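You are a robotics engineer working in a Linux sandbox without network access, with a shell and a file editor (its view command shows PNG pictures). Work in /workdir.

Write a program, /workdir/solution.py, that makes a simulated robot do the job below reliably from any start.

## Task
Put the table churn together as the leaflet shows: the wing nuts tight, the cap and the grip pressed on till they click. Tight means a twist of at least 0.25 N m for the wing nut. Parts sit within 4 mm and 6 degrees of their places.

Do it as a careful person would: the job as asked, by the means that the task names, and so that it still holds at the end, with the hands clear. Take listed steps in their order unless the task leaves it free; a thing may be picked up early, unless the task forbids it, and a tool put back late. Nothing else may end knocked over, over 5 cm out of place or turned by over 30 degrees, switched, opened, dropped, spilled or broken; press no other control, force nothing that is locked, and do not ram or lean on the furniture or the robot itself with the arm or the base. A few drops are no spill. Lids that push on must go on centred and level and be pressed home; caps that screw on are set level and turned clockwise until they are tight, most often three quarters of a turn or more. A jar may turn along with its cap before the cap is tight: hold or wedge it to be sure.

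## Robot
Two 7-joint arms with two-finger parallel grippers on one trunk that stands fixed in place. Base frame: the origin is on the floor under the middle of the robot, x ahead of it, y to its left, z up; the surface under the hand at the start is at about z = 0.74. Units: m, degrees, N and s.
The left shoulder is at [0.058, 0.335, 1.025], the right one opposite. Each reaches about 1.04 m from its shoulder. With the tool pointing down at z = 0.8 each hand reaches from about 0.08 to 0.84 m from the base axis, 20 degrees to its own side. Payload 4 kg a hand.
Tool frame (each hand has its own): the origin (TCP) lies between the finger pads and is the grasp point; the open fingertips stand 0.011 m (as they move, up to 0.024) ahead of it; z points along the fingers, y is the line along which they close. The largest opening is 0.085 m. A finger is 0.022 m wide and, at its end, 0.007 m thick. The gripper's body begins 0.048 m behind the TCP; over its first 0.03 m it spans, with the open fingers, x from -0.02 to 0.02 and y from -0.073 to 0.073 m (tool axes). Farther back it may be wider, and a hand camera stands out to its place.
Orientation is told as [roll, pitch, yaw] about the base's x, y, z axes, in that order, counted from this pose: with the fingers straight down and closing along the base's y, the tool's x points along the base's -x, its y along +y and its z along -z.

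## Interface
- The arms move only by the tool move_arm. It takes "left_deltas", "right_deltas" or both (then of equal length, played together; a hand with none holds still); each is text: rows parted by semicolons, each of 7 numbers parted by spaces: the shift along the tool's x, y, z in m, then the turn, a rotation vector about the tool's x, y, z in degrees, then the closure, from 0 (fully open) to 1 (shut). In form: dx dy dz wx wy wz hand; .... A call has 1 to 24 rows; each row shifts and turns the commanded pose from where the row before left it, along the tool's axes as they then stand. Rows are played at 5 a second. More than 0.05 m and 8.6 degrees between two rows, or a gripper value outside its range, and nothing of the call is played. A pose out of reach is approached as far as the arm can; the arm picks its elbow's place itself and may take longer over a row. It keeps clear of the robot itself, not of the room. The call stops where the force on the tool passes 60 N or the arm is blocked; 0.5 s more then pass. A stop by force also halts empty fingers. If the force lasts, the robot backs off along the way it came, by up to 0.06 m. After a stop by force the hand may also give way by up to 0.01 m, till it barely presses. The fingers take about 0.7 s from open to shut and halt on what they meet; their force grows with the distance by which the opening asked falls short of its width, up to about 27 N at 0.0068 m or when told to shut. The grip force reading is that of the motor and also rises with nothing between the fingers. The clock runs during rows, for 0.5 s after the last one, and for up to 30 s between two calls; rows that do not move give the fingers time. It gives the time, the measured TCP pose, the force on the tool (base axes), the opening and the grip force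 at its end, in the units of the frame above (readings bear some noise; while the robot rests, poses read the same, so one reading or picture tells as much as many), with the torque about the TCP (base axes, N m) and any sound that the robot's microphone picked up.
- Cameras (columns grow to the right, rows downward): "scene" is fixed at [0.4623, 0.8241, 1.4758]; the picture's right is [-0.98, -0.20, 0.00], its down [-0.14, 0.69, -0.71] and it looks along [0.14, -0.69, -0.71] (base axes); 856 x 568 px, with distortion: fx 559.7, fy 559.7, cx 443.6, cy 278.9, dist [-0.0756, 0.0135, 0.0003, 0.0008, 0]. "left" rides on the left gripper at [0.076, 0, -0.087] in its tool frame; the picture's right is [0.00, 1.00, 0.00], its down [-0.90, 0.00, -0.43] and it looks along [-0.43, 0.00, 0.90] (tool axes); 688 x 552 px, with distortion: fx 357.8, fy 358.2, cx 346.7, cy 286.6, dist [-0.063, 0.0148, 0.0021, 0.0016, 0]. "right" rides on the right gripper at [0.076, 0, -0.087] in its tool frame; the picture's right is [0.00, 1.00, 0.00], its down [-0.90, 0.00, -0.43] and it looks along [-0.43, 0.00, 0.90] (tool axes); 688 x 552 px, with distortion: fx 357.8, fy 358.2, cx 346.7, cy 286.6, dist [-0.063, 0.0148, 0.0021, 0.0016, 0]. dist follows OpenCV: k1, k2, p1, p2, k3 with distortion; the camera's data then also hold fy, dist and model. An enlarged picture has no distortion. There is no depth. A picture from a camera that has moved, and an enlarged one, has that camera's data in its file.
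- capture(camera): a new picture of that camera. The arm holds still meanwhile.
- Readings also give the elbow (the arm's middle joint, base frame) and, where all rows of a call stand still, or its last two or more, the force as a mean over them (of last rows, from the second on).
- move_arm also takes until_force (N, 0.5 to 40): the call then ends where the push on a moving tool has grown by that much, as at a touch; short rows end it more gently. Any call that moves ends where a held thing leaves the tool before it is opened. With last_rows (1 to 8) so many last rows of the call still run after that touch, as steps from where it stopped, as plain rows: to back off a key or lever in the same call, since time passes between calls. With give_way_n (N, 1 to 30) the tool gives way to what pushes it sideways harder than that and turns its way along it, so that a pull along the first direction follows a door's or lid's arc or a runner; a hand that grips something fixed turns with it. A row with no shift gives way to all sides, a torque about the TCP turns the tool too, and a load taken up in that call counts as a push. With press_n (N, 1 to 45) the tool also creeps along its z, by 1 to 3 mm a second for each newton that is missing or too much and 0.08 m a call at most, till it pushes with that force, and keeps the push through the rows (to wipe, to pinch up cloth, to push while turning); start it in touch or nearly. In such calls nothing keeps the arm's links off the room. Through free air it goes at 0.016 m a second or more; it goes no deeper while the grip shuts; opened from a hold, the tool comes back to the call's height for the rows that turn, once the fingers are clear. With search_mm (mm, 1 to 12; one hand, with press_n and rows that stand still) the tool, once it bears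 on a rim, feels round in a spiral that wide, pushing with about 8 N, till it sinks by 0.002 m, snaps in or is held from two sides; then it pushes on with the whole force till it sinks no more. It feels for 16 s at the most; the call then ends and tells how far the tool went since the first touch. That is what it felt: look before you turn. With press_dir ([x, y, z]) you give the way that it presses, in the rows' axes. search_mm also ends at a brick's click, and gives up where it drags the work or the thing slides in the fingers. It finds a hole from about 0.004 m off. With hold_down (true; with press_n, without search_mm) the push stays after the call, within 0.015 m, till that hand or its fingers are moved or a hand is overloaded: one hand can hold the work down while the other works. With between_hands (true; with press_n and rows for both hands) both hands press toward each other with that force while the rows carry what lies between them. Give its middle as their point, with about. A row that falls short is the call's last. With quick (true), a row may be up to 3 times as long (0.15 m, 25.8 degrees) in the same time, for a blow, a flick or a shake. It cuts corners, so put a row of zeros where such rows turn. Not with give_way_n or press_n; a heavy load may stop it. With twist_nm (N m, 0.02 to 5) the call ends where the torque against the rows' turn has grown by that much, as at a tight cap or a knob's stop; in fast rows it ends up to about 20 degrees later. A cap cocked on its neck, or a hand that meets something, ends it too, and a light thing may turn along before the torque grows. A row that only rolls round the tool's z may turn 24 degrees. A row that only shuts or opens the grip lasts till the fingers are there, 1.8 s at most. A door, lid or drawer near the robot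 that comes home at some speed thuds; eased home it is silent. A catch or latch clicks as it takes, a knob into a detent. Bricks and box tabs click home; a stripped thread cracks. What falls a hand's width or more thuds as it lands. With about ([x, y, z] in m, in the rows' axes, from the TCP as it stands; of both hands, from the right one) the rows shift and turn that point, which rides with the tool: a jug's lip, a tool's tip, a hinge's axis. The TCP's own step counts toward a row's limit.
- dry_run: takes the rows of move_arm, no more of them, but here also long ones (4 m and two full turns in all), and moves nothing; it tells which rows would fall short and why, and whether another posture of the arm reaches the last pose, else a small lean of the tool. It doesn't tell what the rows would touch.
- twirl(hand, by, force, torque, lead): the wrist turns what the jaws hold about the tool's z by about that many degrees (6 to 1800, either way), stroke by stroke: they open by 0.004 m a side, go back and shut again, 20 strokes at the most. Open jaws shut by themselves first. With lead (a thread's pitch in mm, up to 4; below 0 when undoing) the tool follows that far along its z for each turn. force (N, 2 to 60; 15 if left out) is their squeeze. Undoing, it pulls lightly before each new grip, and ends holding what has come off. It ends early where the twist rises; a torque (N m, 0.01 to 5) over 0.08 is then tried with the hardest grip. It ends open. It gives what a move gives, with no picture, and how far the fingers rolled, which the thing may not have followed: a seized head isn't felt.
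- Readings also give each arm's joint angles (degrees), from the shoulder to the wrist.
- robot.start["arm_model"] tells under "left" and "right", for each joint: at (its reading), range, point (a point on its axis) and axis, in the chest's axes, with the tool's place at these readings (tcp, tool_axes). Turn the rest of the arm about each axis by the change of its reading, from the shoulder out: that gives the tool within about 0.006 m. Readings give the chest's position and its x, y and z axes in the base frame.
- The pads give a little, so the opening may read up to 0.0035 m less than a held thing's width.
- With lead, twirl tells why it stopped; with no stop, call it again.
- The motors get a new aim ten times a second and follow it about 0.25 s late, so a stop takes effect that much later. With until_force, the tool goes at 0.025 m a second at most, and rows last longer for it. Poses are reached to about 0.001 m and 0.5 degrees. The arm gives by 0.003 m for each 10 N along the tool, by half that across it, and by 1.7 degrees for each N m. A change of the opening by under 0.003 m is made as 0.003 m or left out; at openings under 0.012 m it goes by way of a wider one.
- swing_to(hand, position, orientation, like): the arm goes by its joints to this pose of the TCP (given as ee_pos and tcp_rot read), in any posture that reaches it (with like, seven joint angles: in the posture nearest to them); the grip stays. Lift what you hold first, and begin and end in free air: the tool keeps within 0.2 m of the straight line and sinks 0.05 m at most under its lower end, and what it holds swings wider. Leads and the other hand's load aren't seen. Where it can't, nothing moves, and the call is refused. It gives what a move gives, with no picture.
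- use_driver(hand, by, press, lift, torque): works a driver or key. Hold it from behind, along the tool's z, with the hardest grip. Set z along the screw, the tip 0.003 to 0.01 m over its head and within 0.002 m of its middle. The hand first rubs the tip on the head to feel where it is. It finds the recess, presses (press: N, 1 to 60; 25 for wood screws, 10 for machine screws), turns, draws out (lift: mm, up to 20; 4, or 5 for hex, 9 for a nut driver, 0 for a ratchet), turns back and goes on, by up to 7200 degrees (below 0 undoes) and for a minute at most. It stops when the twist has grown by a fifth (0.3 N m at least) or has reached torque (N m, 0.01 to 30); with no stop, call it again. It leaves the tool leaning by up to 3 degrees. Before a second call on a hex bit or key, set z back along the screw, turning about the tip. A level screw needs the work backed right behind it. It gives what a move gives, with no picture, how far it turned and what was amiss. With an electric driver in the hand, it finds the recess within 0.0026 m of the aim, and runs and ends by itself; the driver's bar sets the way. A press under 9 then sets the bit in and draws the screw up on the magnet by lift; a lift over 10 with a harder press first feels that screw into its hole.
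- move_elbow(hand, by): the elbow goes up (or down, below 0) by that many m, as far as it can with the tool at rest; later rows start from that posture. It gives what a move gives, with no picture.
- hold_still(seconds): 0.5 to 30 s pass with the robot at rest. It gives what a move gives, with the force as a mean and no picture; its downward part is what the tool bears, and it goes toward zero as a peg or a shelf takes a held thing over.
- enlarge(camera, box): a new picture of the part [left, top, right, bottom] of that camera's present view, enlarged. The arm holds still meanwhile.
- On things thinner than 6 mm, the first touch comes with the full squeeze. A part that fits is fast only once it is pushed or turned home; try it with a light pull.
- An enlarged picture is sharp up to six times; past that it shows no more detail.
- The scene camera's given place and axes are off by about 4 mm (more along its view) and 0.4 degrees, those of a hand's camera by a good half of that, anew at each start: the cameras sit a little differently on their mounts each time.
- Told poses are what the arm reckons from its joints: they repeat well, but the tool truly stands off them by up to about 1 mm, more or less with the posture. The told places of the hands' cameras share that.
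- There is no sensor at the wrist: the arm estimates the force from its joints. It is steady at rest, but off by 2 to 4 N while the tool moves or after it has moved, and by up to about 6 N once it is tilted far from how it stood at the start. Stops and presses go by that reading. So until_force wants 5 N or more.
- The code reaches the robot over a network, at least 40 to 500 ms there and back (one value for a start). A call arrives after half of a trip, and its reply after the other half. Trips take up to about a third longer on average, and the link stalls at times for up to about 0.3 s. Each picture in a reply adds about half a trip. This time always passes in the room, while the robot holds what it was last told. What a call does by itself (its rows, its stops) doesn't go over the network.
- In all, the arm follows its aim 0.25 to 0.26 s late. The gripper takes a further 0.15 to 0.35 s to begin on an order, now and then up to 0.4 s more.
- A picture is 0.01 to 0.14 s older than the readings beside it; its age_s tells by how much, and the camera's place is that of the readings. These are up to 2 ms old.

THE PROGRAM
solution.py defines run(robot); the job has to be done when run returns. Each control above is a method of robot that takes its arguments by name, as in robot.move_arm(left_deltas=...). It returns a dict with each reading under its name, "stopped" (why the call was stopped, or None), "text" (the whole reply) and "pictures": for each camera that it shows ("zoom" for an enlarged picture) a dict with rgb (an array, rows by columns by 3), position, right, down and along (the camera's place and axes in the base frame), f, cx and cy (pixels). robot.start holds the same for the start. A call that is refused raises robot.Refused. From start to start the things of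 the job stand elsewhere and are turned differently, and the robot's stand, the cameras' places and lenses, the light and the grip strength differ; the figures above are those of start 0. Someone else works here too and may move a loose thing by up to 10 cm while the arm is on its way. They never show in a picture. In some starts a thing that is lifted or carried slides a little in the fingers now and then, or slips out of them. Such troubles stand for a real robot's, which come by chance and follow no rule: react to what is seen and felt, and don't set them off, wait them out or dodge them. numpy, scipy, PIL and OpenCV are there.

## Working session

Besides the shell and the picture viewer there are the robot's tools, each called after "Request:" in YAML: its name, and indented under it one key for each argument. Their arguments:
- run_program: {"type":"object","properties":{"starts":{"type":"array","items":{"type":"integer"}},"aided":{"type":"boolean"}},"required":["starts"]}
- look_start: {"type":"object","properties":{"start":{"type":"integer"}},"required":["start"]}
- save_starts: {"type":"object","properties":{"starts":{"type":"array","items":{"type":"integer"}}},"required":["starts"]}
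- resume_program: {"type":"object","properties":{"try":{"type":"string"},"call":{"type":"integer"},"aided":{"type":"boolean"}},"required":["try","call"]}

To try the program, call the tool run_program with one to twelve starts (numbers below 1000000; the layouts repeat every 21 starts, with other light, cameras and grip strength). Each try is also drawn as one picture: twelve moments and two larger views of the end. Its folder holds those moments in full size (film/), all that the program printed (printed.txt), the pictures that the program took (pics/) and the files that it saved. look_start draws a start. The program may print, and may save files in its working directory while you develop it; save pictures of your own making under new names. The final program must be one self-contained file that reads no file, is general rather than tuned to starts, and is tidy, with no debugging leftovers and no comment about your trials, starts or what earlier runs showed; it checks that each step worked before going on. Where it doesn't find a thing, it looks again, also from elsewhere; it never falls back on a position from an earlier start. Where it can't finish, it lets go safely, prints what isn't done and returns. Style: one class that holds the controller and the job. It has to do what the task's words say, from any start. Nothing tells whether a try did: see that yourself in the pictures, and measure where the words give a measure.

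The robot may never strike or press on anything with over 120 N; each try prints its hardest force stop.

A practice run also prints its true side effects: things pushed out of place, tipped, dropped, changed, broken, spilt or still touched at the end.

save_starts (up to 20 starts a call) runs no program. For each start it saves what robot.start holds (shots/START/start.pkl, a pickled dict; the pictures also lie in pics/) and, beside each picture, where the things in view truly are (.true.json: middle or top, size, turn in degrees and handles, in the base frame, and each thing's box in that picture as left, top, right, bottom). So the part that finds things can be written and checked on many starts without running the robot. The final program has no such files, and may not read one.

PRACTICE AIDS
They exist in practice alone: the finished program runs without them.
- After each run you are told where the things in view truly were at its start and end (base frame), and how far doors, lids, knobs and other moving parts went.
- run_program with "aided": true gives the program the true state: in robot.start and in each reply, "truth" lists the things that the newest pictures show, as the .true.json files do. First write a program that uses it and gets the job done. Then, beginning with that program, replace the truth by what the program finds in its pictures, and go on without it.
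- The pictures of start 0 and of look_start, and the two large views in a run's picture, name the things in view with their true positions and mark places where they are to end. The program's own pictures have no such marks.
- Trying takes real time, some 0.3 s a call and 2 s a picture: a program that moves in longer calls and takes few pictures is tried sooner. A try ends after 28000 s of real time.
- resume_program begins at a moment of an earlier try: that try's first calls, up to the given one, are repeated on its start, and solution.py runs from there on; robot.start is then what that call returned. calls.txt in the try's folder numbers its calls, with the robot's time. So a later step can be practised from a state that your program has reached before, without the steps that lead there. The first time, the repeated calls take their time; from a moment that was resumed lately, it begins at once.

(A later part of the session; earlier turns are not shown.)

```bash
cd /workdir; head -c 29000 src/d_job.py
```

```text
# ---------------------------------------------------------------- the controller and the job

class ChurnAssembler:
    """Drives both arms through the job. A step that goes wrong raises RuntimeError and is tried again."""

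    def __init__(self, robot):
        self.robot = robot
        self.readings = dict(robot.start)
        self.heard = ""
        self.working = "right"    # the hand that is not parked
        self.closure = {hand: 0.0 for hand in SIDES}
        self.mount_error = {hand: np.zeros(6) for hand in SIDES}
        self.whole_view = {}
        self.tub = None
        self.homes = {}           # part: where it was first seen
        self.loose = {}           # part: its pose where it was last seen
        self.held = {}            # hand: (part, its pose in the tool frame)
        self.fitted = {}          # part: its pose in the tub's frame
        self.done = set()

    # ------------------------------------------------------------ arms

    def take(self, reply):
        self.readings.update(reply)
        self.heard += str(reply.get("heard") or "")
        return reply

    def tool(self, hand):
        roll, pitch, yaw = self.readings[f"{hand}_tcp_rot"]
        return frame(self.readings[f"{hand}_ee_pos"], yaw, pitch, roll) @ DOWN

    def opening(self, hand):
        return self.readings[f"{hand}_opening"]

    def push(self, hand):
        return self.readings[f"{hand}_contact_force"][2]

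    def twist(self, hand):
        return self.readings[f"{hand}_moment"][2]

    @staticmethod
    def to_wrist(hand, pose):
        """From the shoulder to the wrist."""
        return pose[:3, 3] - HAND * pose[:3, 2] - [0.058, 0.335 * SIDES[hand], 1.025]

    def bearing(self, hand, pose):
        x, y, _ = self.to_wrist(hand, pose)
        return np.degrees(np.arctan2(y, x))

    def wind(self, hand, pose, about=160):
        """How far the wrist is turned in a pose; it can go from about -10 to 330 degrees."""
        return about + wrap(SIDES[hand] * (heading(pose) - self.bearing(hand, pose)) - about)

    def pointing(self, hand, place, wind, pitch=0.0):
        """The tool pointing down at a place, or pitched from that, with the wrist turned that far."""
        return frame(place, self.bearing(hand, frame(place) @ DOWN) + SIDES[hand] * wind, pitch) @ DOWN

    def strain(self, hand, pose):
        """How far (m) a pose lies outside of what the arm does with ease."""
        arm, wind = self.to_wrist(hand, pose), self.wind(hand, pose)
        length = np.linalg.norm(arm)
        slope = np.arccos(np.clip((FOREARM ** 2 + length ** 2 - UPPER_ARM ** 2) / (2 * FOREARM * length), -1, 1))
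        bend = np.degrees(np.arccos(arm @ pose[:3, 2] / length) - slope)
        return (max(0.0, length - ARM) + max(0.0, 0.3 - np.hypot(*arm[:2]))
                + (max(0.0, -wind, wind - 320) + max(0.0, bend - 110)) * 0.001)

    def within_reach(self, hand, pose):
        """The pose, drawn in level toward the shoulder if the arm is too short for it."""
        arm = self.to_wrist(hand, pose)
        share = min(1.0, np.sqrt(max((ARM + 0.008) ** 2 - arm[2] ** 2, 0.01)) / np.hypot(*arm[:2]))
        return frame(arm * [share - 1, share - 1, 0]) @ pose

    def play(self, hand, rows, **limits):
        """Plays rows of shifts and turns; tells whether they ran to their end."""
        for first in range(0, len(rows), 24):
            text = "; ".join(" ".join(f"{value:.5f}" for value in (*row, self.closure[hand])) for row in rows[first:first + 24])
            if self.take(self.robot.move_arm(**{f"{hand}_deltas": text}, **limits))["stopped"]:
                return False
        return True

    def move(self, hand, *goals, step=0.035, **limits):
        """Goes straight from goal to goal, turning the way that the wrist allows."""
        def terms(pose, about):
            roll, pitch, yaw = Rotation.from_matrix((pose @ DOWN)[:3, :3]).as_euler("xyz", degrees=True)
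            wound = self.bearing(hand, pose) + SIDES[hand] * self.wind(hand, pose, about)
            return np.r_[pose[:3, 3], wound + wrap(yaw - wound), pitch, roll]

        pose, rows = self.tool(hand), []
        start = terms(pose, np.clip(170 - self.readings[f"{hand}_joint angles"][6], 120, 200))
        for goal in goals:
            end = terms(goal, 160)
            count = int(np.ceil(max(np.linalg.norm(end[:3] - start[:3]) / step, np.abs(end[3:] - start[3:]).sum() / 8, 1)))
            for between in np.linspace(start, end, count + 1)[1:]:
                following = self.within_reach(hand, frame(between[:3], *between[3:]) @ DOWN)
                change, pose = inv(pose) @ following, following
                rows.append(np.r_[change[:3, 3], Rotation.from_matrix(change[:3, :3]).as_rotvec(degrees=True)])
            rows.append(np.zeros(6))
            start = end
        return self.play(hand, rows, **limits)

    def go(self, hand, *goals, exact=False):
        """A move through free air; with exact, what is left of the way is made up."""
        for _ in range(3 if exact else 1):
            if not self.move(hand, *goals):
                raise RuntimeError(f"the {hand} arm stopped: {self.readings['stopped']}")
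            goals = goals[-1:]
            left = inv(self.tool(hand)) @ goals[0]
            shift, turn = np.linalg.norm(left[:3, 3]), Rotation.from_matrix(left[:3, :3]).magnitude()
            if not exact or shift < 0.0007 and turn < 0.008:
                return
        if shift > 0.004 or turn > 0.04:
            raise RuntimeError(f"the {hand} arm does not reach its aim")

    def safe_height(self, hand, pose):
        """The TCP's height at which the hand, turned as in the pose, and its load pass over everything."""
        top = max([TABLE + 0.17] + [carry(place, model.points)[:, 2].max() for model, place in self.assembly()])
        bodies = [(gripper(0), pose), (WRIST_AND_CAMERA, pose), *self.load(hand, pose)]
        return top + 0.012 + pose[2, 3] - min(lowest(*body) for body in bodies)

    def above(self, hand, pose):
        return raised(pose, max(0.0, self.safe_height(hand, pose) - pose[2, 3]))

    def travel(self, hand, goal, exact=False):
        """Up, across and down, with the other hand out of the way."""
        if self.working == OTHER[hand]:
            self.park(OTHER[hand])
        self.working, start = hand, self.tool(hand)
        height = max(self.safe_height(hand, start), self.safe_height(hand, goal))
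        over = [raised(pose, height - pose[2, 3]) for pose in (start, goal) if pose[2, 3] < height - 0.002]
        self.go(hand, *over, goal, exact=exact)

    def park(self, hand):
        self.travel(hand, self.pointing(hand, (0.47, 0.47 * SIDES[hand], 1.03), 20))
        self.working = None

    def lower(self, hand, goal, force=7):
        """Goes gently to the goal or till something is met twice; tells how far above the goal it ended."""
        left = np.inf
        for _ in range(4):
            arrived = self.move(hand, goal, step=0.005, until_force=force)
            before, left = left, self.tool(hand)[2, 3] - goal[2, 3]
            if arrived or before - left < 0.001:
                break
        return left

    def fingers(self, hand, width):
        self.closure[hand] = float(np.clip(1 - width / 0.085, 0, 1))
        self.play(hand, [np.zeros(6)])

    def let_go(self, hand, width):
        """Opens the fingers and draws them back and up."""
        self.held.pop(hand, None)
        self.fingers(hand, width)
        back = self.tool(hand) @ frame((0, 0, -0.03))
        self.go(hand, back, self.above(hand, back))

    def clearance(self, pose, opening, spared):
        """How near (m) the hand comes to the table and to the things other than the spared part."""
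        things = self.assembly(spared) + [(PARTS[name].model, place) for name, place in self.loose.items() if name != spared]
        points = carry(inv(pose), np.vstack([carry(place, model.points[::3]) for model, place in things]))
        points = points[np.hypot(*points[:, :2].T) < 0.13]
        pieces = gripper(round(opening * 1000)).solids + WRIST_AND_CAMERA.solids
        gaps = [(points @ piece.planes[:, :3].T + piece.planes[:, 3]).max(axis=1).min(initial=1.0) for piece in pieces]
        return min(*gaps, lowest(WRIST_AND_CAMERA, pose) - TABLE - 0.008)

    def effort(self, hand, name, pose):
        """What speaks against working on a part at this tool pose; under 1 it is fine."""
        squeeze = max(0.0, 0.008 - self.clearance(pose, PARTS[name].opening, name))
        toward_leaflet = max(0.0, (carry(pose, WRIST_AND_CAMERA.points) @ [1, 0, -0.6]).max() + 0.6 * TABLE - 0.7)
        return (100 * self.strain(hand, pose) + 10 * self.strain(hand, raised(pose, 0.15)) + 80 * squeeze
                + 5 * toward_leaflet + abs(pose[2, 1]) + self.wind(hand, pose) / 1500)

    # ------------------------------------------------------------ looking

    def view_of(self, hand, picture):
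        return correct(make_view(picture, self.tool(hand), self.opening(hand)), self.mount_error[hand])

    def look(self, hand):
        self.whole_view[hand] = self.view_of(hand, self.take(self.robot.capture(camera=hand))["pictures"][hand])
        return self.whole_view[hand]

    def look_at(self, hand, model, pose, margin=0.012):
        """A picture enlarged around a part."""
        whole = self.whole_view[hand]
        now = Record(lens=whole.lens, camera=self.tool(hand) @ whole.mount)
        pixels = project(now, carry(pose, model.points))
        border = margin * pixels_per_metre(now, carry(pose, model.middle))
        low, high = (np.array([edge(pixels.real), edge(pixels.imag)]) for edge in (np.min, np.max))
        size = np.array(whole.image.shape[1::-1])
        half = size * max(((high - low + 2 * border) / size).max(), 1 / 6) / 2
        if half[0] > 0.4 * size[0]:
            return self.look(hand)
        middle = np.clip((low + high) / 2, half, size - half)
        box = [int(value) for value in (*(middle - half), *(middle + half))]
        return self.view_of(hand, self.take(self.robot.enlarge(camera=hand, box=box))["pictures"]["zoom"])

    def assembly(self, without=None):
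        """The tub and what is on it, as (shape, pose)."""
        poses = {} if self.tub is None else {"tub": np.eye(4), **self.fitted}
        return [(PARTS[name].model, self.tub @ pose) for name, pose in poses.items() if name != without]

    def load(self, hand, tool):
        """What the hand holds, as (shape, pose) with the tool at that pose."""
        return [(PARTS[name].model, tool @ pose) for holder, (name, pose) in self.held.items() if holder == hand]

    def spot(self, view, name, centre, radius):
        """(support, pose) of the likeliest places of a loose part within radius of centre, the best first."""
        spec, fits = PARTS[name], []
        places = np.r_[centre[:2], TABLE + (0 if name == "tub" else 0.003)] + grid(spec.step, radius, radius, 0)
        if name != "tub":
            places = places[np.linalg.norm(places[:, :2] - self.tub[:2, 3], axis=1) > 0.085]
            places = places[~hidden(places, view.camera[:3, 3], self.assembly()[:1])]
        for twin in (pose for other, pose in self.loose.items() if other != name and PARTS[other] is spec):
            places = places[np.linalg.norm(places[:, :2] - twin[:2, 3], axis=1) > 0.018]
        for lies in rests(name):
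            if len(places) and not (fits and fits[0][0] > CLEAR):
                fits = sorted(fits + search(view, spec.model, lies, spec.step, places), key=lambda fit: -fit[0])
        return fits

    def confirm(self, hand, name, pose):
        """The pose of a loose part from a close look where it should be, or None."""
        model = PARTS[name].model
        view, middle, others = self.look_at(hand, model, pose), carry(pose, model.middle), self.assembly(name)
        span = (6, 6, 0, 0, 0, 8 if PARTS[name].period or lean(pose) > 45 else 0)
        share, pose = settle(view, model, pose, frame(middle), span, leeway_at(pose), others)
        if share < CLEAR:
            share, pose = max([(share, pose), *self.spot(view, name, middle, 0.012)], key=lambda fit: fit[0])
            tilted = settle(view, model, pose, frame(carry(pose, model.middle)), (3, 3, 3, 6, 6, 0), ANY_WAY, others)
            share, pose = tilted if tilted[0] > share + 0.12 else (share, pose)
        return pose if share > FOUND else None

    def vantages(self, hand, last):
        """Poses from which to look: over the last known place, then over the table, the hand's own side first."""
        height = max(1.03 if hand == "left" else 0, self.safe_height(hand, DOWN))
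        places = [(x, y * SIDES[hand], wind) for x, y, wind in (
            (0.6, 0.28, 15), (0.5, 0.38, 15), (0.7, 0.36, 15), (0.64, 0.14, 30), (0.48, 0.12, 30), (0.58, 0.54, 10),
            (0.6, 0.3, 190), (0.54, -0.05, 40), (0.55, 0.3, 110), (0.58, 0.0, 200), (0.55, 0.25, 290))]
        if last is not None:
            places = [(last[0], last[1], 20), (last[0] + 0.06, last[1], 50), *places]
        return [self.within_reach(hand, self.pointing(hand, (max(x, 0.45), y, height), wind)) for x, y, wind in places]

    def find(self, hand, name):
        """Looks for a loose part, from more and more places; a doubtful find has to bear a look from aside."""
        last = self.loose.pop(name, None)
        last = None if last is None else carry(last, PARTS[name].model.middle)
        self.fingers(hand, 0.085)
        for pose in self.vantages(hand, last):
            self.travel(hand, pose)
            view = self.look(hand)
            for centre, radius, least in ([] if last is None else [(last, 0.02, FOUND)]) + [(pose[:3, 3], 0.26, HINTED)]:
                for share, guess in self.spot(view, name, centre, radius)[:2]:
                    found = self.confirm(hand, name, guess) if share > least else None
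                    if found is not None and share < CLEAR:
                        self.go(hand, self.within_reach(hand, frame((-0.03, 0.04, 0.02)) @ pose))
                        found = self.confirm(hand, name, found)
                    if found is not None:
                        self.note(name, found)
                        self.note_neighbours(view, name)
                        return
        raise RuntimeError(f"the {name} is nowhere to be seen")

    def note(self, name, pose):
        self.loose[name] = pose
        self.homes.setdefault(name, carry(pose, PARTS[name].model.middle))

    def note_neighbours(self, view, name):
        """Notes where the other loose parts around this one lie."""
        for other, spec in PARTS.items():
            if spec.hand == PARTS[name].hand and other not in ("tub", name, *self.fitted):
                known = [(carry(self.loose[other], spec.model.middle), 0.01)] if other in self.loose else []
                for centre, radius in known + [(self.loose[name][:3, 3], 0.22)]:
                    fits = self.spot(view, other, centre, radius)
                    if fits and fits[0][0] > FOUND:
                        self.note(other, fits[0][1])
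                        break

    def find_tub(self, hand):
        """Measures the tub from where the hand is; if it has been moved, looks for it."""
        if self.tub is not None and self.see_tub(hand, self.look(hand), self.tub):
            return
        centre = (0.56, 0.02) if self.tub is None else self.tub[:2, 3]
        for shift, wind in (((0, 0), 35), ((0.08, 0.06), 35), ((-0.08, -0.06), 35), ((0, 0), 130), ((0, 0), 220)):
            place = (*(np.add(centre, shift) * 0.8 + [0.11, 0]), max(1.07, self.safe_height(hand, self.tool(hand))))
            self.travel(hand, self.within_reach(hand, self.pointing(hand, place, wind)))
            view = self.look(hand)
            if any(self.see_tub(hand, view, found) for _, found in self.spot(view, "tub", centre, 0.22)[:2]):
                return
        raise RuntimeError("the tub is nowhere to be seen")

    def see_tub(self, hand, view, pose):
        if self.tub is not None and abs(wrap(heading(pose) - heading(self.tub))) > 90:
            pose = pose @ frame(yaw=180)
        model, merged = (SHAPES["bridged tub"], "bridge") if "bridge" in self.done else (SHAPES["tub"], None)
        others = [(PARTS[name].model, pose @ place) for name, place in self.fitted.items() if name != merged]
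        share, pose = settle(view, model, pose, pose, (7, 7, 0, 0, 0, 7), (9, 9, 1, 0.01, 0.01, 3),
                             others + self.load(hand, self.tool(hand)))
        if share > FOUND:
            self.tub = pose
        return share > FOUND

    def holds(self, hand, name):
        width = PARTS[name].width
        return max(0.0012, width - 0.005) < self.opening(hand) < width + 0.005

    def see_held(self, hand):
        """Measures how the held part sits in the fingers, in which it can slide and swing."""
        name, in_hand = self.held[hand]
        model, tool = PARTS[name].model, self.tool(hand)
        if not self.holds(hand, name):
            raise RuntimeError(f"the {name} slipped out of the fingers")
        view, pivot = self.look_at(hand, model, tool @ in_hand, 0.02), tool @ frame((0, 0, 0.015))
        leeway = {"can": (5, 1.5, 5, 2, 4, 2), "dasher": (5, 0.5, 5, 0.5, 4, 9)}.get(name, (5, 0.5, 5, 0.5, 4, 2))
        spin = 45 if name == "dasher" else 10 if PARTS[name].period else 0
        share, pose = 0.0, tool @ in_hand
        for span in ((4, 0, 4, 0, 4, 0), (6, 0, 12, 0, 3, spin), (10, 0, 14, 0, 24, 0)):
            if share < CLEAR:
                wider = settle(view, model, tool @ in_hand, pivot, span, leeway)
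                share, pose = wider if wider[0] > share + 0.04 else (share, pose)
        if share < HINTED:
            raise RuntimeError(f"the {name} does not sit in the fingers as it should")
        self.held[hand] = (name, inv(tool) @ pose)

    # ------------------------------------------------------------ getting ready

    def tub_strain(self, tub):
        """How far (m) the hardest poses of the job lie beyond easy reach with the tub at this pose."""
        work = [("left", 0, 1.06), ("right", 0, 1.01), *[("right", x, 0.965) for x in STUD_AT.values()]]
        return max(self.strain(hand, self.pointing(hand, (*carry(tub, (x, 0, 0))[:2], z), 90)) for hand, x, z in work)

    def free_table(self, view, points):
        """Which points on the table are bare wood or covered by the tub."""
        small = level(view, 2)
        pixels = project(small, points)
        bare = cv2.blur(small.colours[COLOURS.index("wood")], (3, 3))[lookup(small, pixels)] > 0.5
        churn = [(Record(solids=[Record(**{**vars(piece), "bore": 0.0}) for piece in model.solids]), pose)
                 for model, pose in self.assembly()]
        return bare & inside(small, pixels) | hidden(points + [0, 0, 0.001], view.camera[:3, 3], churn)

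    def choose_tub_place(self, view):
        """The nearest place on bare table at which both arms can work on the tub."""
        ring, options = circle(0.088, 0.0, sides=24), []
        for shift in grid(0.01, 0.24, 0.12, 0):
            way = np.r_[self.tub[:2, 3], TABLE] + np.linspace(0, 1, 6)[1:, None] * shift
            if shift[0] > 0.06 or self.free_table(view, (way[:, None] + ring).reshape(-1, 3)).mean() < 0.99:
                continue
            crowding = 1 - self.free_table(view, way[-1] + np.vstack([ring * 1.25, ring * 1.5])).mean()
            for turn in (0, -25, 25, -50, 50):
                pose = frame(shift) @ self.tub @ frame(yaw=turn)
                options.append((40 * self.tub_strain(pose) + crowding + np.linalg.norm(shift) + abs(turn) * 0.002, pose))
        return min(options, key=lambda option: option[0])[1] if options else self.tub

    def bring_tub_near(self, slack=0.004):
        """Slides the tub to where both arms reach over it."""
        if self.tub is None:
            self.find_tub("left")
        for _ in range(3):
            if self.tub_strain(self.tub) < slack:
                return
            hand = "left" if self.tub[1, 3] > 0 else "right"
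            self.fingers(hand, 0.085)
            self.travel(hand, self.pointing(hand, (0.5, self.tub[1, 3], 1.08), 25, -8))
            self.find_tub(hand)
            goal = self.choose_tub_place(self.whole_view[hand])
            if self.tub_strain(goal) > self.tub_strain(self.tub) - 0.002:
                return
            self.slide_tub(hand, goal)

    def slide_tub(self, hand, goal):
        """Pinches the tub's wall and slides it along the table."""
        opening = 0.026 if "can" in self.fitted else 0.04
        grasps = [frame(yaw=around) @ frame((TUB_WALL, 0, 0.113), flip, pitch) @ DOWN for pitch in (0, -15)
                  for around in (*range(45, 136, 15), *range(225, 316, 15)) for flip in (90, -90)]
        pull = (goal - self.tub)[:3, 3]

        def cost(grasp):
            ends = [raised(self.tub @ grasp, 0.12), goal @ grasp]
            lead = (self.tub[:3, :3] @ grasp[:3, 3]) @ pull / (np.linalg.norm(pull) + 1e-6)
            turn = abs(self.wind(hand, ends[0]) - self.wind(hand, ends[1]))
            squeeze = max(0.0, -self.clearance(self.tub @ grasp, opening, "tub")) if self.loose else 0.0
            return sum(20 * self.strain(hand, pose) for pose in ends) + (turn > 120) - lead + 30 * squeeze + abs(grasp[2, 0])

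        grasp = min(grasps, key=cost)
        self.fingers(hand, opening)
        self.travel(hand, self.above(hand, self.tub @ grasp))
        self.find_tub(hand)
        self.travel(hand, self.above(hand, self.tub @ grasp))
        if self.lower(hand, self.tub @ grasp) < 0.006:
            self.fingers(hand, 0)
            if 0.005 < self.opening(hand) < 0.016:
                self.move(hand, goal @ grasp, step=0.008)
                moved = self.tool(hand) @ inv(grasp)
                self.tub = frame((*moved[:2, 3], TABLE), heading(moved))
        self.let_go(hand, opening)
        self.fingers(hand, 0.085)
        self.travel(hand, self.pointing(hand, (*self.tub[:2, 3], 1.04), 35))
        self.find_tub(hand)

    def calibrate_camera(self, hand):
        """Finds how the hand's camera sits on its mount by looking into the tub at four turns of the wrist."""
        self.bring_tub_near(0.012)
        self.mount_error[hand] = np.zeros(6)
        self.fingers(hand, 0.085)
        self.travel(hand, self.pointing(hand, (*self.tub[:2, 3], 1.02), 20))
        self.find_tub(hand)
        views, poses, place = [], [], (*self.tub[:2, 3], 0.97)
        for wind in (20, 110, 200, 290):
            self.go(hand, self.pointing(hand, place, wind))
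            views.append(self.look(hand))
            if not self.see_tub(hand, views[-1], self.tub):
                raise RuntimeError("the tub did not stay in view")
            poses.append(self.tub)
        error, pose = calibrate(views, SHAPES["tub"], poses)
        if min(support(correct(view, error), SHAPES["tub"], pose) for view in views) < FOUND:
            raise RuntimeError(f"the {hand} camera's views of the tub do not agree")
        self.mount_error[hand], self.tub = error, pose

    # ------------------------------------------------------------ picking up

    @staticmethod
    def grasps(name, pose, slants):
        """Tool poses that close the fingers on a part at this pose, slanted to its axis by each of these angles."""
        spec, tools = PARTS[name], []
        turns = range(0, 360, {0: 15, 90: 45}.get(spec.period, 180))
        pinches = [frame(yaw=turn) @ frame((0, side, spec.pinch))
                   for turn in turns for side in ((CAN_WALL, -CAN_WALL) if name == "can" else (0,))]
        floor = lowest(spec.model, pose) + 0.002
        for pinch in pinches:
            for slant in slants:
                tool = pose @ pinch @ frame(pitch=slant) @ DOWN @ frame((0, 0, spec.bite - fingertip(spec.width)))
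                if tool[2, 2] < 0 and abs(tool[2, 1]) < 0.35 and pitch_allowed(np.degrees(np.arcsin(tool[2, 0]))):
                    tools.append(raised(tool, max(0.0, floor - lowest(gripper(round(spec.width * 1000)), tool))))
        return tools

    def seize(self, hand, name, tool):
        """Closes the fingers on a part near this tool pose, after a last look at it."""
        spec, grasp = PARTS[name], inv(self.loose[name]) @ tool
        back = frame((0, 0, carry(inv(grasp), spec.model.points)[:, 2].min() - fingertip(spec.width) - 0.02))
        self.fingers(hand, 0.085 if name == "can" else spec.opening + 0.015)
        self.travel(hand, tool @ back)
        pose = self.confirm(hand, name, self.loose[name])
        if pose is None or abs(lean(pose) - lean(self.loose[name])) > 15:
            raise RuntimeError(f"the {name} is no longer where it was")
        pose = nearest_twin(name, pose, self.loose[name])
        self.loose[name] = pose
        self.closure[hand] = 1 - spec.opening / 0.085
        self.go(hand, pose @ grasp @ back, exact=True)
        if self.lower(hand, pose @ grasp) > 0.004:
            raise RuntimeError(f"the fingers met something over the {name}")
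        self.fingers(hand, 0)
        if not self.holds(hand, name):
            raise RuntimeError(f"the fingers missed the {name}")
        return inv(grasp)

    def lift(self, hand, name, tool):
        """Takes hold of a loose part; one that lies on the churn is first eased off it."""
        in_hand = self.seize(hand, name, tool)
        if self.on_churn(name) and not self.move(hand, self.tool(hand) @ frame((0, 0, -0.02)), step=0.005, until_force=9):
            self.fitted[name] = inv(self.tub) @ self.loose.pop(name)
            raise RuntimeError(f"the {name} does not come off the churn")
        self.held[hand] = (name, in_hand)

    def on_churn(self, name):
        pose = self.loose.get(name)
        return pose is not None and apart(pose, self.tub) < (0.11 if pose[2, 3] > TABLE + 0.1 else 0.04)

    def pick_up(self, hand, name):
        """Takes a part so that it can go straight onto its place; where that can't be done, shifts it first."""
        def cost(tool):
            in_hand = inv(tool) @ pose
            return (self.effort(hand, name, tool) + 2 * abs(in_hand[0, 2])
                    + min(self.seat_cost(hand, name, seat, in_hand) for seat in self.seats(name)))

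        for tries_left in (3, 2, 1, 0):
            if not self.on_churn(name):
                self.find(hand, name)
            pose, options = self.loose[name], []
            for slants in [(0,)] + ([] if name in (*STUD_AT, *PUSH_FITS) else [(-15, 15), (-30, 30)]):
                if lean(pose) < 45 and not (options and options[0][0] < 1):
                    options += [(cost(tool), tool) for tool in self.grasps(name, pose, slants)]
                    options.sort(key=lambda option: option[0])
            if options and (options[0][0] < 1.5 or not tries_left or not self.shift(hand, name, options[0][0])):
                return self.lift(hand, name, options[0][1])
            if not options and not self.shift(hand, name, np.inf):
                break
        raise RuntimeError(f"the {name} cannot be taken as it lies")

    def stands(self, hand, name, in_hand):
        """(cost, tool pose) for setting a part down on a free place: upright if the wrist allows, else on its side."""
        spec, options = PARTS[name], []
        slant = np.degrees(np.arctan2(in_hand[0, 2], -in_hand[2, 2]))
        pitch = next((pitch for pitch in (slant, slant - 90, slant + 90) if pitch_allowed(pitch)), None)
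        taken = [carry(pose, PARTS[other].model.middle) for other, pose in self.loose.items() if other != name]
        for owner, home in self.homes.items():
            if pitch is None or PARTS[owner].hand != hand or any(np.linalg.norm((home - other)[:2]) < 0.04 for other in taken):
                continue
            for wind in range(10, 320, 30):
                tool = self.pointing(hand, home, wind, pitch)
                low = min(lowest(spec.model, tool @ in_hand), lowest(gripper(round(spec.width * 1000)), tool))
                tool = frame((*(home - carry(tool @ in_hand, spec.model.middle))[:2], TABLE + 0.004 - low)) @ tool
                sideways = abs(pitch) / 90 * abs(wind - 120) / 150
                far = 30 * self.strain(hand, self.pointing(hand, (*home[:2], TABLE + 0.15), 90))
                options.append((self.effort(hand, name, tool) + sideways + far + 2 * (pitch != slant)
                                + apart(frame(home), self.loose[name]), tool))
        return options

    def shift(self, hand, name, bar):
        """Moves a part that is toppled, hemmed in or far off to a free place, if that costs less than the bar."""
        pose = self.loose[name]
        slants = [sign * slant for sign in (1, -1) for slant in (0, 25, 40, 50, 65, 90, 115, 155)]
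        picks = sorted(((self.effort(hand, name, tool), tool) for tool in self.grasps(name, pose, slants)), key=lambda pick: pick[0])
        best = {}
        for cost, tool in picks:
            best.setdefault(round((inv(tool) @ pose)[0, 2] * 10 + (inv(tool) @ p
```

```bash
cd /workdir; tail -c +28500 src/d_job.py
```

```text
"Moves a part that is toppled, hemmed in or far off to a free place, if that costs less than the bar."""
        pose = self.loose[name]
        slants = [sign * slant for sign in (1, -1) for slant in (0, 25, 40, 50, 65, 90, 115, 155)]
        picks = sorted(((self.effort(hand, name, tool), tool) for tool in self.grasps(name, pose, slants)), key=lambda pick: pick[0])
        best = {}
        for cost, tool in picks:
            best.setdefault(round((inv(tool) @ pose)[0, 2] * 10 + (inv(tool) @ pose)[2, 2] * 300), (cost, tool))
        plans = [(cost + min([option[0] for option in self.stands(hand, name, inv(tool) @ pose)], default=np.inf), tool)
                 for cost, tool in best.values() if cost < 3]
        cost, tool = min(plans, key=lambda plan: plan[0], default=(np.inf, None))
        if cost >= bar - 0.5:
            return False
        self.lift(hand, name, tool)
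        self.go(hand, self.above(hand, self.tool(hand)))
        self.see_held(hand)
        self.set_down(hand)
        return True

    def set_down(self, hand):
        """Lowers what the hand holds onto a free place till it is felt, and lets go."""
        name, in_hand = self.held[hand]
        options = self.stands(hand, name, in_hand)
        goal = min(options, key=lambda option: option[0])[1] if options else self.loose[name] @ inv(in_hand)
        self.travel(hand, raised(goal, 0.06))
        self.lower(hand, raised(goal, -0.008), 6)
        self.loose[name] = self.tool(hand) @ in_hand
        self.fitted.pop(name, None)
        self.let_go(hand, PARTS[name].opening + 0.008)

    # ------------------------------------------------------------ fitting

    def seats(self, name):
        """The poses that a part may take on the churn."""
        spec = PARTS[name]
        place, yaw = carry(self.tub, (STUD_AT.get(name, 0), 0, spec.seat)), heading(self.tub)
        under = {"dasher": "can", "lid": "can", "crank": "dasher", "cap": "dasher", "grip": "crank"}.get(name)
        if under in self.fitted:
            below = self.tub @ self.fitted[under]
            place[:2] = carry(below, {"can": (0, 0, 0.1), "dasher": (0, 0, 0.15), "crank": (CRANK_THROW, 0, 0.035)}[under])[:2]
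            if name == "crank":
                yaw += wrap(heading(below) - yaw, 90)
        return [frame(place, yaw + turn) for turn in range(0, 360, {"dasher": 90, "bridge": 180, "crank": 180}.get(name, 15))]

    def seat_cost(self, hand, name, seat, in_hand):
        pose = seat @ inv(in_hand)
        cost = 100 * self.strain(hand, raised(pose, PARTS[name].entry + 0.01))
        cost += abs(self.wind(hand, pose) - 60) / (200 if name in STUD_AT else 2000)
        if name == "can":
            cost += abs((inv(self.tub) @ pose)[0, 1]) / 2
        if name == "crank":
            cost += np.linalg.norm(self.to_wrist(hand, seat @ frame((CRANK_THROW, 0, 0)) @ DOWN)) - 0.5
        return cost

    def see_peg(self, hand, name):
        """Measures the stud, shaft or pin that a part goes onto."""
        if name in STUD_AT:
            model, pose, owner = SHAPES["stud"], self.tub @ frame((STUD_AT[name], 0, 0)), "tub"
        else:
            owner = "crank" if name == "grip" else "dasher"
            model, pose = SHAPES["crank" if name == "grip" else "shaft end"], self.tub @ self.fitted[owner]
        others = self.assembly(owner) + self.load(hand, self.tool(hand))
        pivot = frame(carry(pose, model.middle))
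        span = (4, 4, 0, 0, 0, {"crank": 45, "grip": 8}.get(name, 0))
        share, found = settle(self.look_at(hand, model, pose), model, pose, pivot, span, (5, 5, 0.3, 0.1, 0.1, 9), others)
        if share < HINTED:
            raise RuntimeError(f"the place of the {name} cannot be made out")
        if owner == "tub":
            self.tub = frame(carry(found, model.middle) - pivot[:3, 3]) @ self.tub
        else:
            self.fitted[owner] = inv(self.tub) @ found

    def line_up(self, hand, name):
        """Brings the held part over its measured place; gives that place."""
        def hover(seat):
            return self.above(hand, seat @ inv(self.held[hand][1]))

        self.fitted.pop(name, None)
        for _ in range(3):
            seat = min(self.seats(name), key=lambda other: self.seat_cost(hand, name, other, self.held[hand][1]))
            level_axes = frame(yaw=heading(hover(seat)))
            aside = [frame(carry(level_axes, (0.025, side * 0.035, 0))) @ hover(seat) for side in (1, -1)]
            self.travel(hand, min(aside, key=lambda pose: np.linalg.norm(self.to_wrist(hand, pose))))
            before = self.tub
            self.see_held(hand)
            self.find_tub(hand)
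            if self.tub_strain(self.tub) > self.tub_strain(before) + 0.012:
                raise RuntimeError("the tub has been moved out of reach")
            if apart(before, self.tub) < 0.015:
                break
        if name in (*STUD_AT, "crank", *PUSH_FITS):
            self.see_peg(hand, name)
        seat = min(self.seats(name), key=lambda other: abs(wrap(heading(other) - heading(seat))))
        self.travel(hand, hover(seat))
        self.see_held(hand)
        return seat

    def insert(self, hand, name):
        """Lowers the held part onto its place till it rests there."""
        spec = PARTS[name]
        for _ in range(3):
            seat = self.line_up(hand, name)
            self.fitted[name] = inv(self.tub) @ seat
            goal = seat @ inv(self.held[hand][1])
            self.go(hand, raised(goal, spec.entry), exact=True)
            short = self.lower(hand, raised(goal, -0.006)) - 0.006
            if short > spec.proud and self.holds(hand, name):
                short = self.wiggle(hand, raised(goal, -0.006)) - 0.006
            if not self.holds(hand, name):
                raise RuntimeError(f"the {name} slipped out of the fingers")
            if -0.0045 < short < spec.proud:
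                del self.held[hand]
                return
        raise RuntimeError(f"the {name} does not go onto its place")

    def wiggle(self, hand, goal):
        """Eases a part that rests on an edge to all sides, with slight twists, till it sinks."""
        height = self.tool(hand)[2, 3] - goal[2, 3]
        for x, y, turn in ((1, 0, 3), (-1, 0, -3), (0, 1, 6), (0, -1, -6)):
            aim = frame(goal[:3, 3] + [x * 0.0013, y * 0.0013, 0], turn) @ frame(-goal[:3, 3]) @ goal
            self.move(hand, raised(aim, height + 0.002))
            if self.lower(hand, aim) < height - 0.003:
                return self.lower(hand, goal)
        return height

    def inspect(self, hand, name, proud):
        """Looks whether a part sits on its place, at most that much too high; if not, it counts as loose again."""
        spec, model = PARTS[name], PARTS[name].model
        self.fingers(hand, 0.085)
        place = (*(self.tub @ self.fitted[name])[:2, 3], self.safe_height(hand, DOWN) + 0.02)
        self.travel(hand, self.pointing(hand, place, np.clip(self.wind(hand, self.tool(hand)), 10, 310)))
        self.find_tub(hand)
        pose, others = self.tub @ self.fitted[name], self.assembly(name)
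        view, pivot = self.look_at(hand, model, pose, 0.02), frame(carry(pose, model.middle))
        turn = 90 if name in STUD_AT else 10 if spec.period else 0
        share, found = settle(view, model, pose, pivot, (4, 4, 1000 * proud, 0, 0, turn), ANY_WAY, others)
        if share < CLEAR:
            wide = settle(view, model, raised(pose, 0.012), raised(pivot, 0.012), (15, 15, 15, 10, 10, turn), ANY_WAY, others)
            share, found = wide if wide[0] > share + 0.05 else (share, found)
        seat = self.seats(name)[0]
        if share > HINTED and apart(found, seat) < 0.004 and -0.003 < (found - seat)[2, 3] < proud and lean(found) < 5:
            self.fitted[name] = inv(self.tub) @ found
            return True
        del self.fitted[name]
        if share > FOUND:
            self.loose[name] = found
        return False

    def press_home(self, hand, limit):
        """Pushes straight down till it clicks, the push reaches the limit (N) or the fingers slide; then eases off."""
        floor = self.tool(hand)[2, 3] - 0.006
        for _ in range(24):
            if self.clicked() or self.push(hand) > limit or self.tool(hand)[2, 3] < floor:
                break
            self.play(hand, [(0, 0, 0.001, 0, 0, 0)] * 2)
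        self.play(hand, [(0, 0, -GIVE * max(0.0, self.push(hand) - 3), 0, 0, 0)])

    def clicked(self):
        return "snap" in self.heard or "click" in self.heard

    def press_with_fingertips(self, hand, name):
        """Presses on a part's top with the shut fingers, harder than the grip can push."""
        top = carry(self.tub @ self.fitted[name], (0, 0, PARTS[name].model.points[:, 2].max() + fingertip(0.01)))
        pose = self.pointing(hand, top, self.wind(hand, self.tool(hand)))
        self.fingers(hand, 0)
        self.travel(hand, raised(pose, 0.015), exact=True)
        if self.lower(hand, raised(pose, -0.005)) > 0.001:
            self.press_home(hand, 50)
        self.let_go(hand, 0)

    def screw_down(self, hand, name):
        """Turns the nut in the fingers half a turn at a time till it is tight."""
        spec, start, idle = PARTS[name], self.tool(hand), []
        seated = self.tub[2, 3] + spec.seat + spec.pinch - spec.bite + fingertip(spec.width)
        for stroke in range(1, 19):
            if self.stroke(hand, np.median(idle) if len(idle) > 3 else 0.1):
                self.fitted[name] = frame((STUD_AT[name], 0, spec.seat), heading(self.tool(hand)) - heading(self.tub))
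                self.let_go(hand, 0.05)
                return
            idle.append(self.twist(hand))
            self.fingers(hand, 0.05)
            self.play(hand, [(0, 0, 0, 0, 0, -22.5)] * 8)
            axis = frame((*start[:2, 3], max(seated, start[2, 3] - stroke * THREAD_PITCH / 2)), heading(self.tool(hand))) @ DOWN
            if np.linalg.norm((axis - self.tool(hand))[:3, 3]) > 0.0012:
                self.move(hand, axis)
            self.fingers(hand, 0)
            if not self.holds(hand, name):
                break
        raise RuntimeError(f"the {name} did not get tight")

    def stroke(self, hand, idle):
        """Turns the nut to the end of the wrist's stroke; tells whether it got tight on the way.

        idle is the twist that the arm reads while the nut runs free."""
        for _ in range(5):
            left = 240 - self.wind(hand, self.tool(hand))
            count = int(np.ceil(left / 15))
            if left < 2 or self.play(hand, [np.array([0, 0, THREAD_PITCH / 360, 0, 0, 1]) * left / count] * count, twist_nm=0.35):
                break
            if self.tighten(hand, idle):
                return True
        return self.twist(hand) - idle > 0.2 and self.tighten(hand, idle)

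    def tighten(self, hand, idle):
        """Turns on in small steps till the nut has taken more than the twist that counts as tight in several of them."""
        twists = []
        while len(twists) < 14 and (len(twists) < 7 or max(twists[-2:]) > 0.15):
            self.play(hand, [(0, 0, 0, 0, 0, 1.5)] * 2)
            twists.append(self.twist(hand) - idle)
            if twists[-1] > 2.5 * TIGHT or sum(twist > 1.1 * TIGHT for twist in twists) >= 4:
                return True
        return False

    def fit(self, name):
        """One step of the leaflet, taken up from wherever the part is now."""
        spec, hand = PARTS[name], PARTS[name].hand
        if name in self.done:
            return
        self.bring_tub_near(0.012)
        in_place = name in self.fitted and self.inspect(hand, name, spec.proud)
        self.heard = ""
        if not in_place:
            self.pick_up(hand, name)
            self.insert(hand, name)
        if name in STUD_AT:
            if in_place:
                self.loose[name] = self.tub @ self.fitted[name]
                self.seize(hand, name, min(self.grasps(name, self.loose[name], (0,)), key=lambda tool: abs(self.wind(hand, tool) - 100)))
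                self.loose[name] = frame(self.homes[name])
            self.screw_down(hand, name)
        elif name in PUSH_FITS:
            if not in_place:
                self.press_home(hand, 20)
                self.let_go(hand, spec.opening)
            if not self.clicked():
                self.press_with_fingertips(hand, name)
            if not self.clicked():
                raise RuntimeError(f"the {name} did not click")
        elif not in_place:
            self.let_go(hand, spec.opening - 0.008)
            if not self.inspect(hand, name, spec.proud):
                raise RuntimeError(f"the {name} does not sit on its place")
        self.loose.pop(name, None)
        self.done.add(name)
        if name in STUD_AT:
            self.fingers(hand, 0.085)
            self.travel(hand, self.pointing(hand, (*self.tub[:2, 3], self.safe_height(hand, DOWN) + 0.04), 60))
            self.find_tub(hand)

    def square_crank(self):
        """Turns the crank by its grip till it stands across the bridge, as the leaflet shows it."""
        hand, spec = "right", PARTS["grip"]
        self.bring_tub_near(0.012)
        for _ in range(3):
            self.fingers(hand, 0.085)
            over = carry(self.tub @ self.fitted["crank"], (CRANK_THROW / 2, 0, 0))
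            self.travel(hand, self.pointing(hand, (*over[:2], self.safe_height(hand, DOWN) + 0.02), 130))
            self.find_tub(hand)
            crank = self.see_crank(hand)
            if abs(wrap(heading(crank) - heading(self.tub) - 90, 180)) < 3:
                return
            hub = frame(crank[:3, 3])
            height = spec.seat - PARTS["crank"].seat + spec.pinch - spec.bite + fingertip(spec.width)
            start = self.pointing(hand, carry(hub @ frame(yaw=heading(crank)), (CRANK_THROW, 0, height)), 130)
            turn = min((wrap(heading(self.tub) + side - heading(crank)) for side in (90, -90)),
                       key=lambda by: np.linalg.norm(self.to_wrist(hand, hub @ frame(yaw=by) @ inv(hub) @ start)) + abs(by) / 500)
            self.fingers(hand, spec.opening)
            self.travel(hand, raised(start, 0.04), exact=True)
            self.lower(hand, start)
            self.fingers(hand, 0)
            if self.holds(hand, "grip"):
                play = np.copysign(CRANK_PLAY, turn)
                about = [float(value) for value in carry(inv(self.tool(hand)), hub[:3, 3]) * [1, 1, 0]]
                self.play(hand, [(0, 0, 0, 0, 0, -(turn + play) / 18)] * 18 + [np.zeros(6)] * 2 + [(0, 0, 0, 0, 0, play / 2)] * 2, about=about)
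                self.swing_crank(hub @ frame(yaw=turn) @ inv(hub))
            self.let_go(hand, spec.opening)
        raise RuntimeError("the crank does not stand across the bridge")

    def swing_crank(self, change):
        for name in ("crank", "grip"):
            self.fitted[name] = inv(self.tub) @ change @ self.tub @ self.fitted[name]

    def see_crank(self, hand):
        """Measures how the crank stands on the finished churn."""
        model, pose = SHAPES["crank"], self.tub @ self.fitted["crank"]
        view, pivot = self.look_at(hand, model, pose, 0.03), frame(pose[:3, 3])
        for turn in (12, 180):
            share, found = settle(view, model, pose, pivot, (3, 3, 0, 0, 0, turn), (3, 3, 1, 1, 1, 9), self.assembly("crank"))
            if share > FOUND:
                self.swing_crank(found @ inv(pose))
                return found
        raise RuntimeError("the crank cannot be made out")

    # ------------------------------------------------------------ the job

    def attempt(self, step, *arguments):
        """Does a step, and after a mishap frees the hand and does it again."""
        for _ in range(6):
            try:
                step(*arguments)
                return True
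            except (RuntimeError, self.robot.Refused) as trouble:
                print(f"Trouble: {trouble}")
                self.free_hand()
        return False

    def free_hand(self):
        """Sets down whatever the working hand still carries and draws it up, open."""
        hand = self.working
        for _ in range(2 if hand else 0):
            try:
                if hand in self.held:
                    self.fingers(hand, 0)
                if hand in self.held and self.opening(hand) > 0.0012:
                    self.set_down(hand)
                else:
                    self.let_go(hand, 0 if self.opening(hand) < 0.0012 else min(0.085, self.opening(hand) + 0.015))
                return
            except (RuntimeError, self.robot.Refused) as trouble:
                print(f"Trouble: {trouble}")

    def run(self):
        steps = [("bringing the tub within reach", self.bring_tub_near),
                 *[(f"setting up the {hand} camera", self.calibrate_camera, hand) for hand in ("right", "left")],
                 *[(f"the {name}", self.fit, name) for name in PARTS if name != "tub"],
                 ("turning the crank across the bridge", self.square_crank)]
        while steps and self.attempt(*steps[0][1:]):
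            steps.pop(0)
        if self.working:
            self.attempt(self.park, self.working)
        print("Not done: " + ", ".join(step[0] for step in steps) if steps else "The churn is put together.")


def run(robot):
    ChurnAssembler(robot).run()
```

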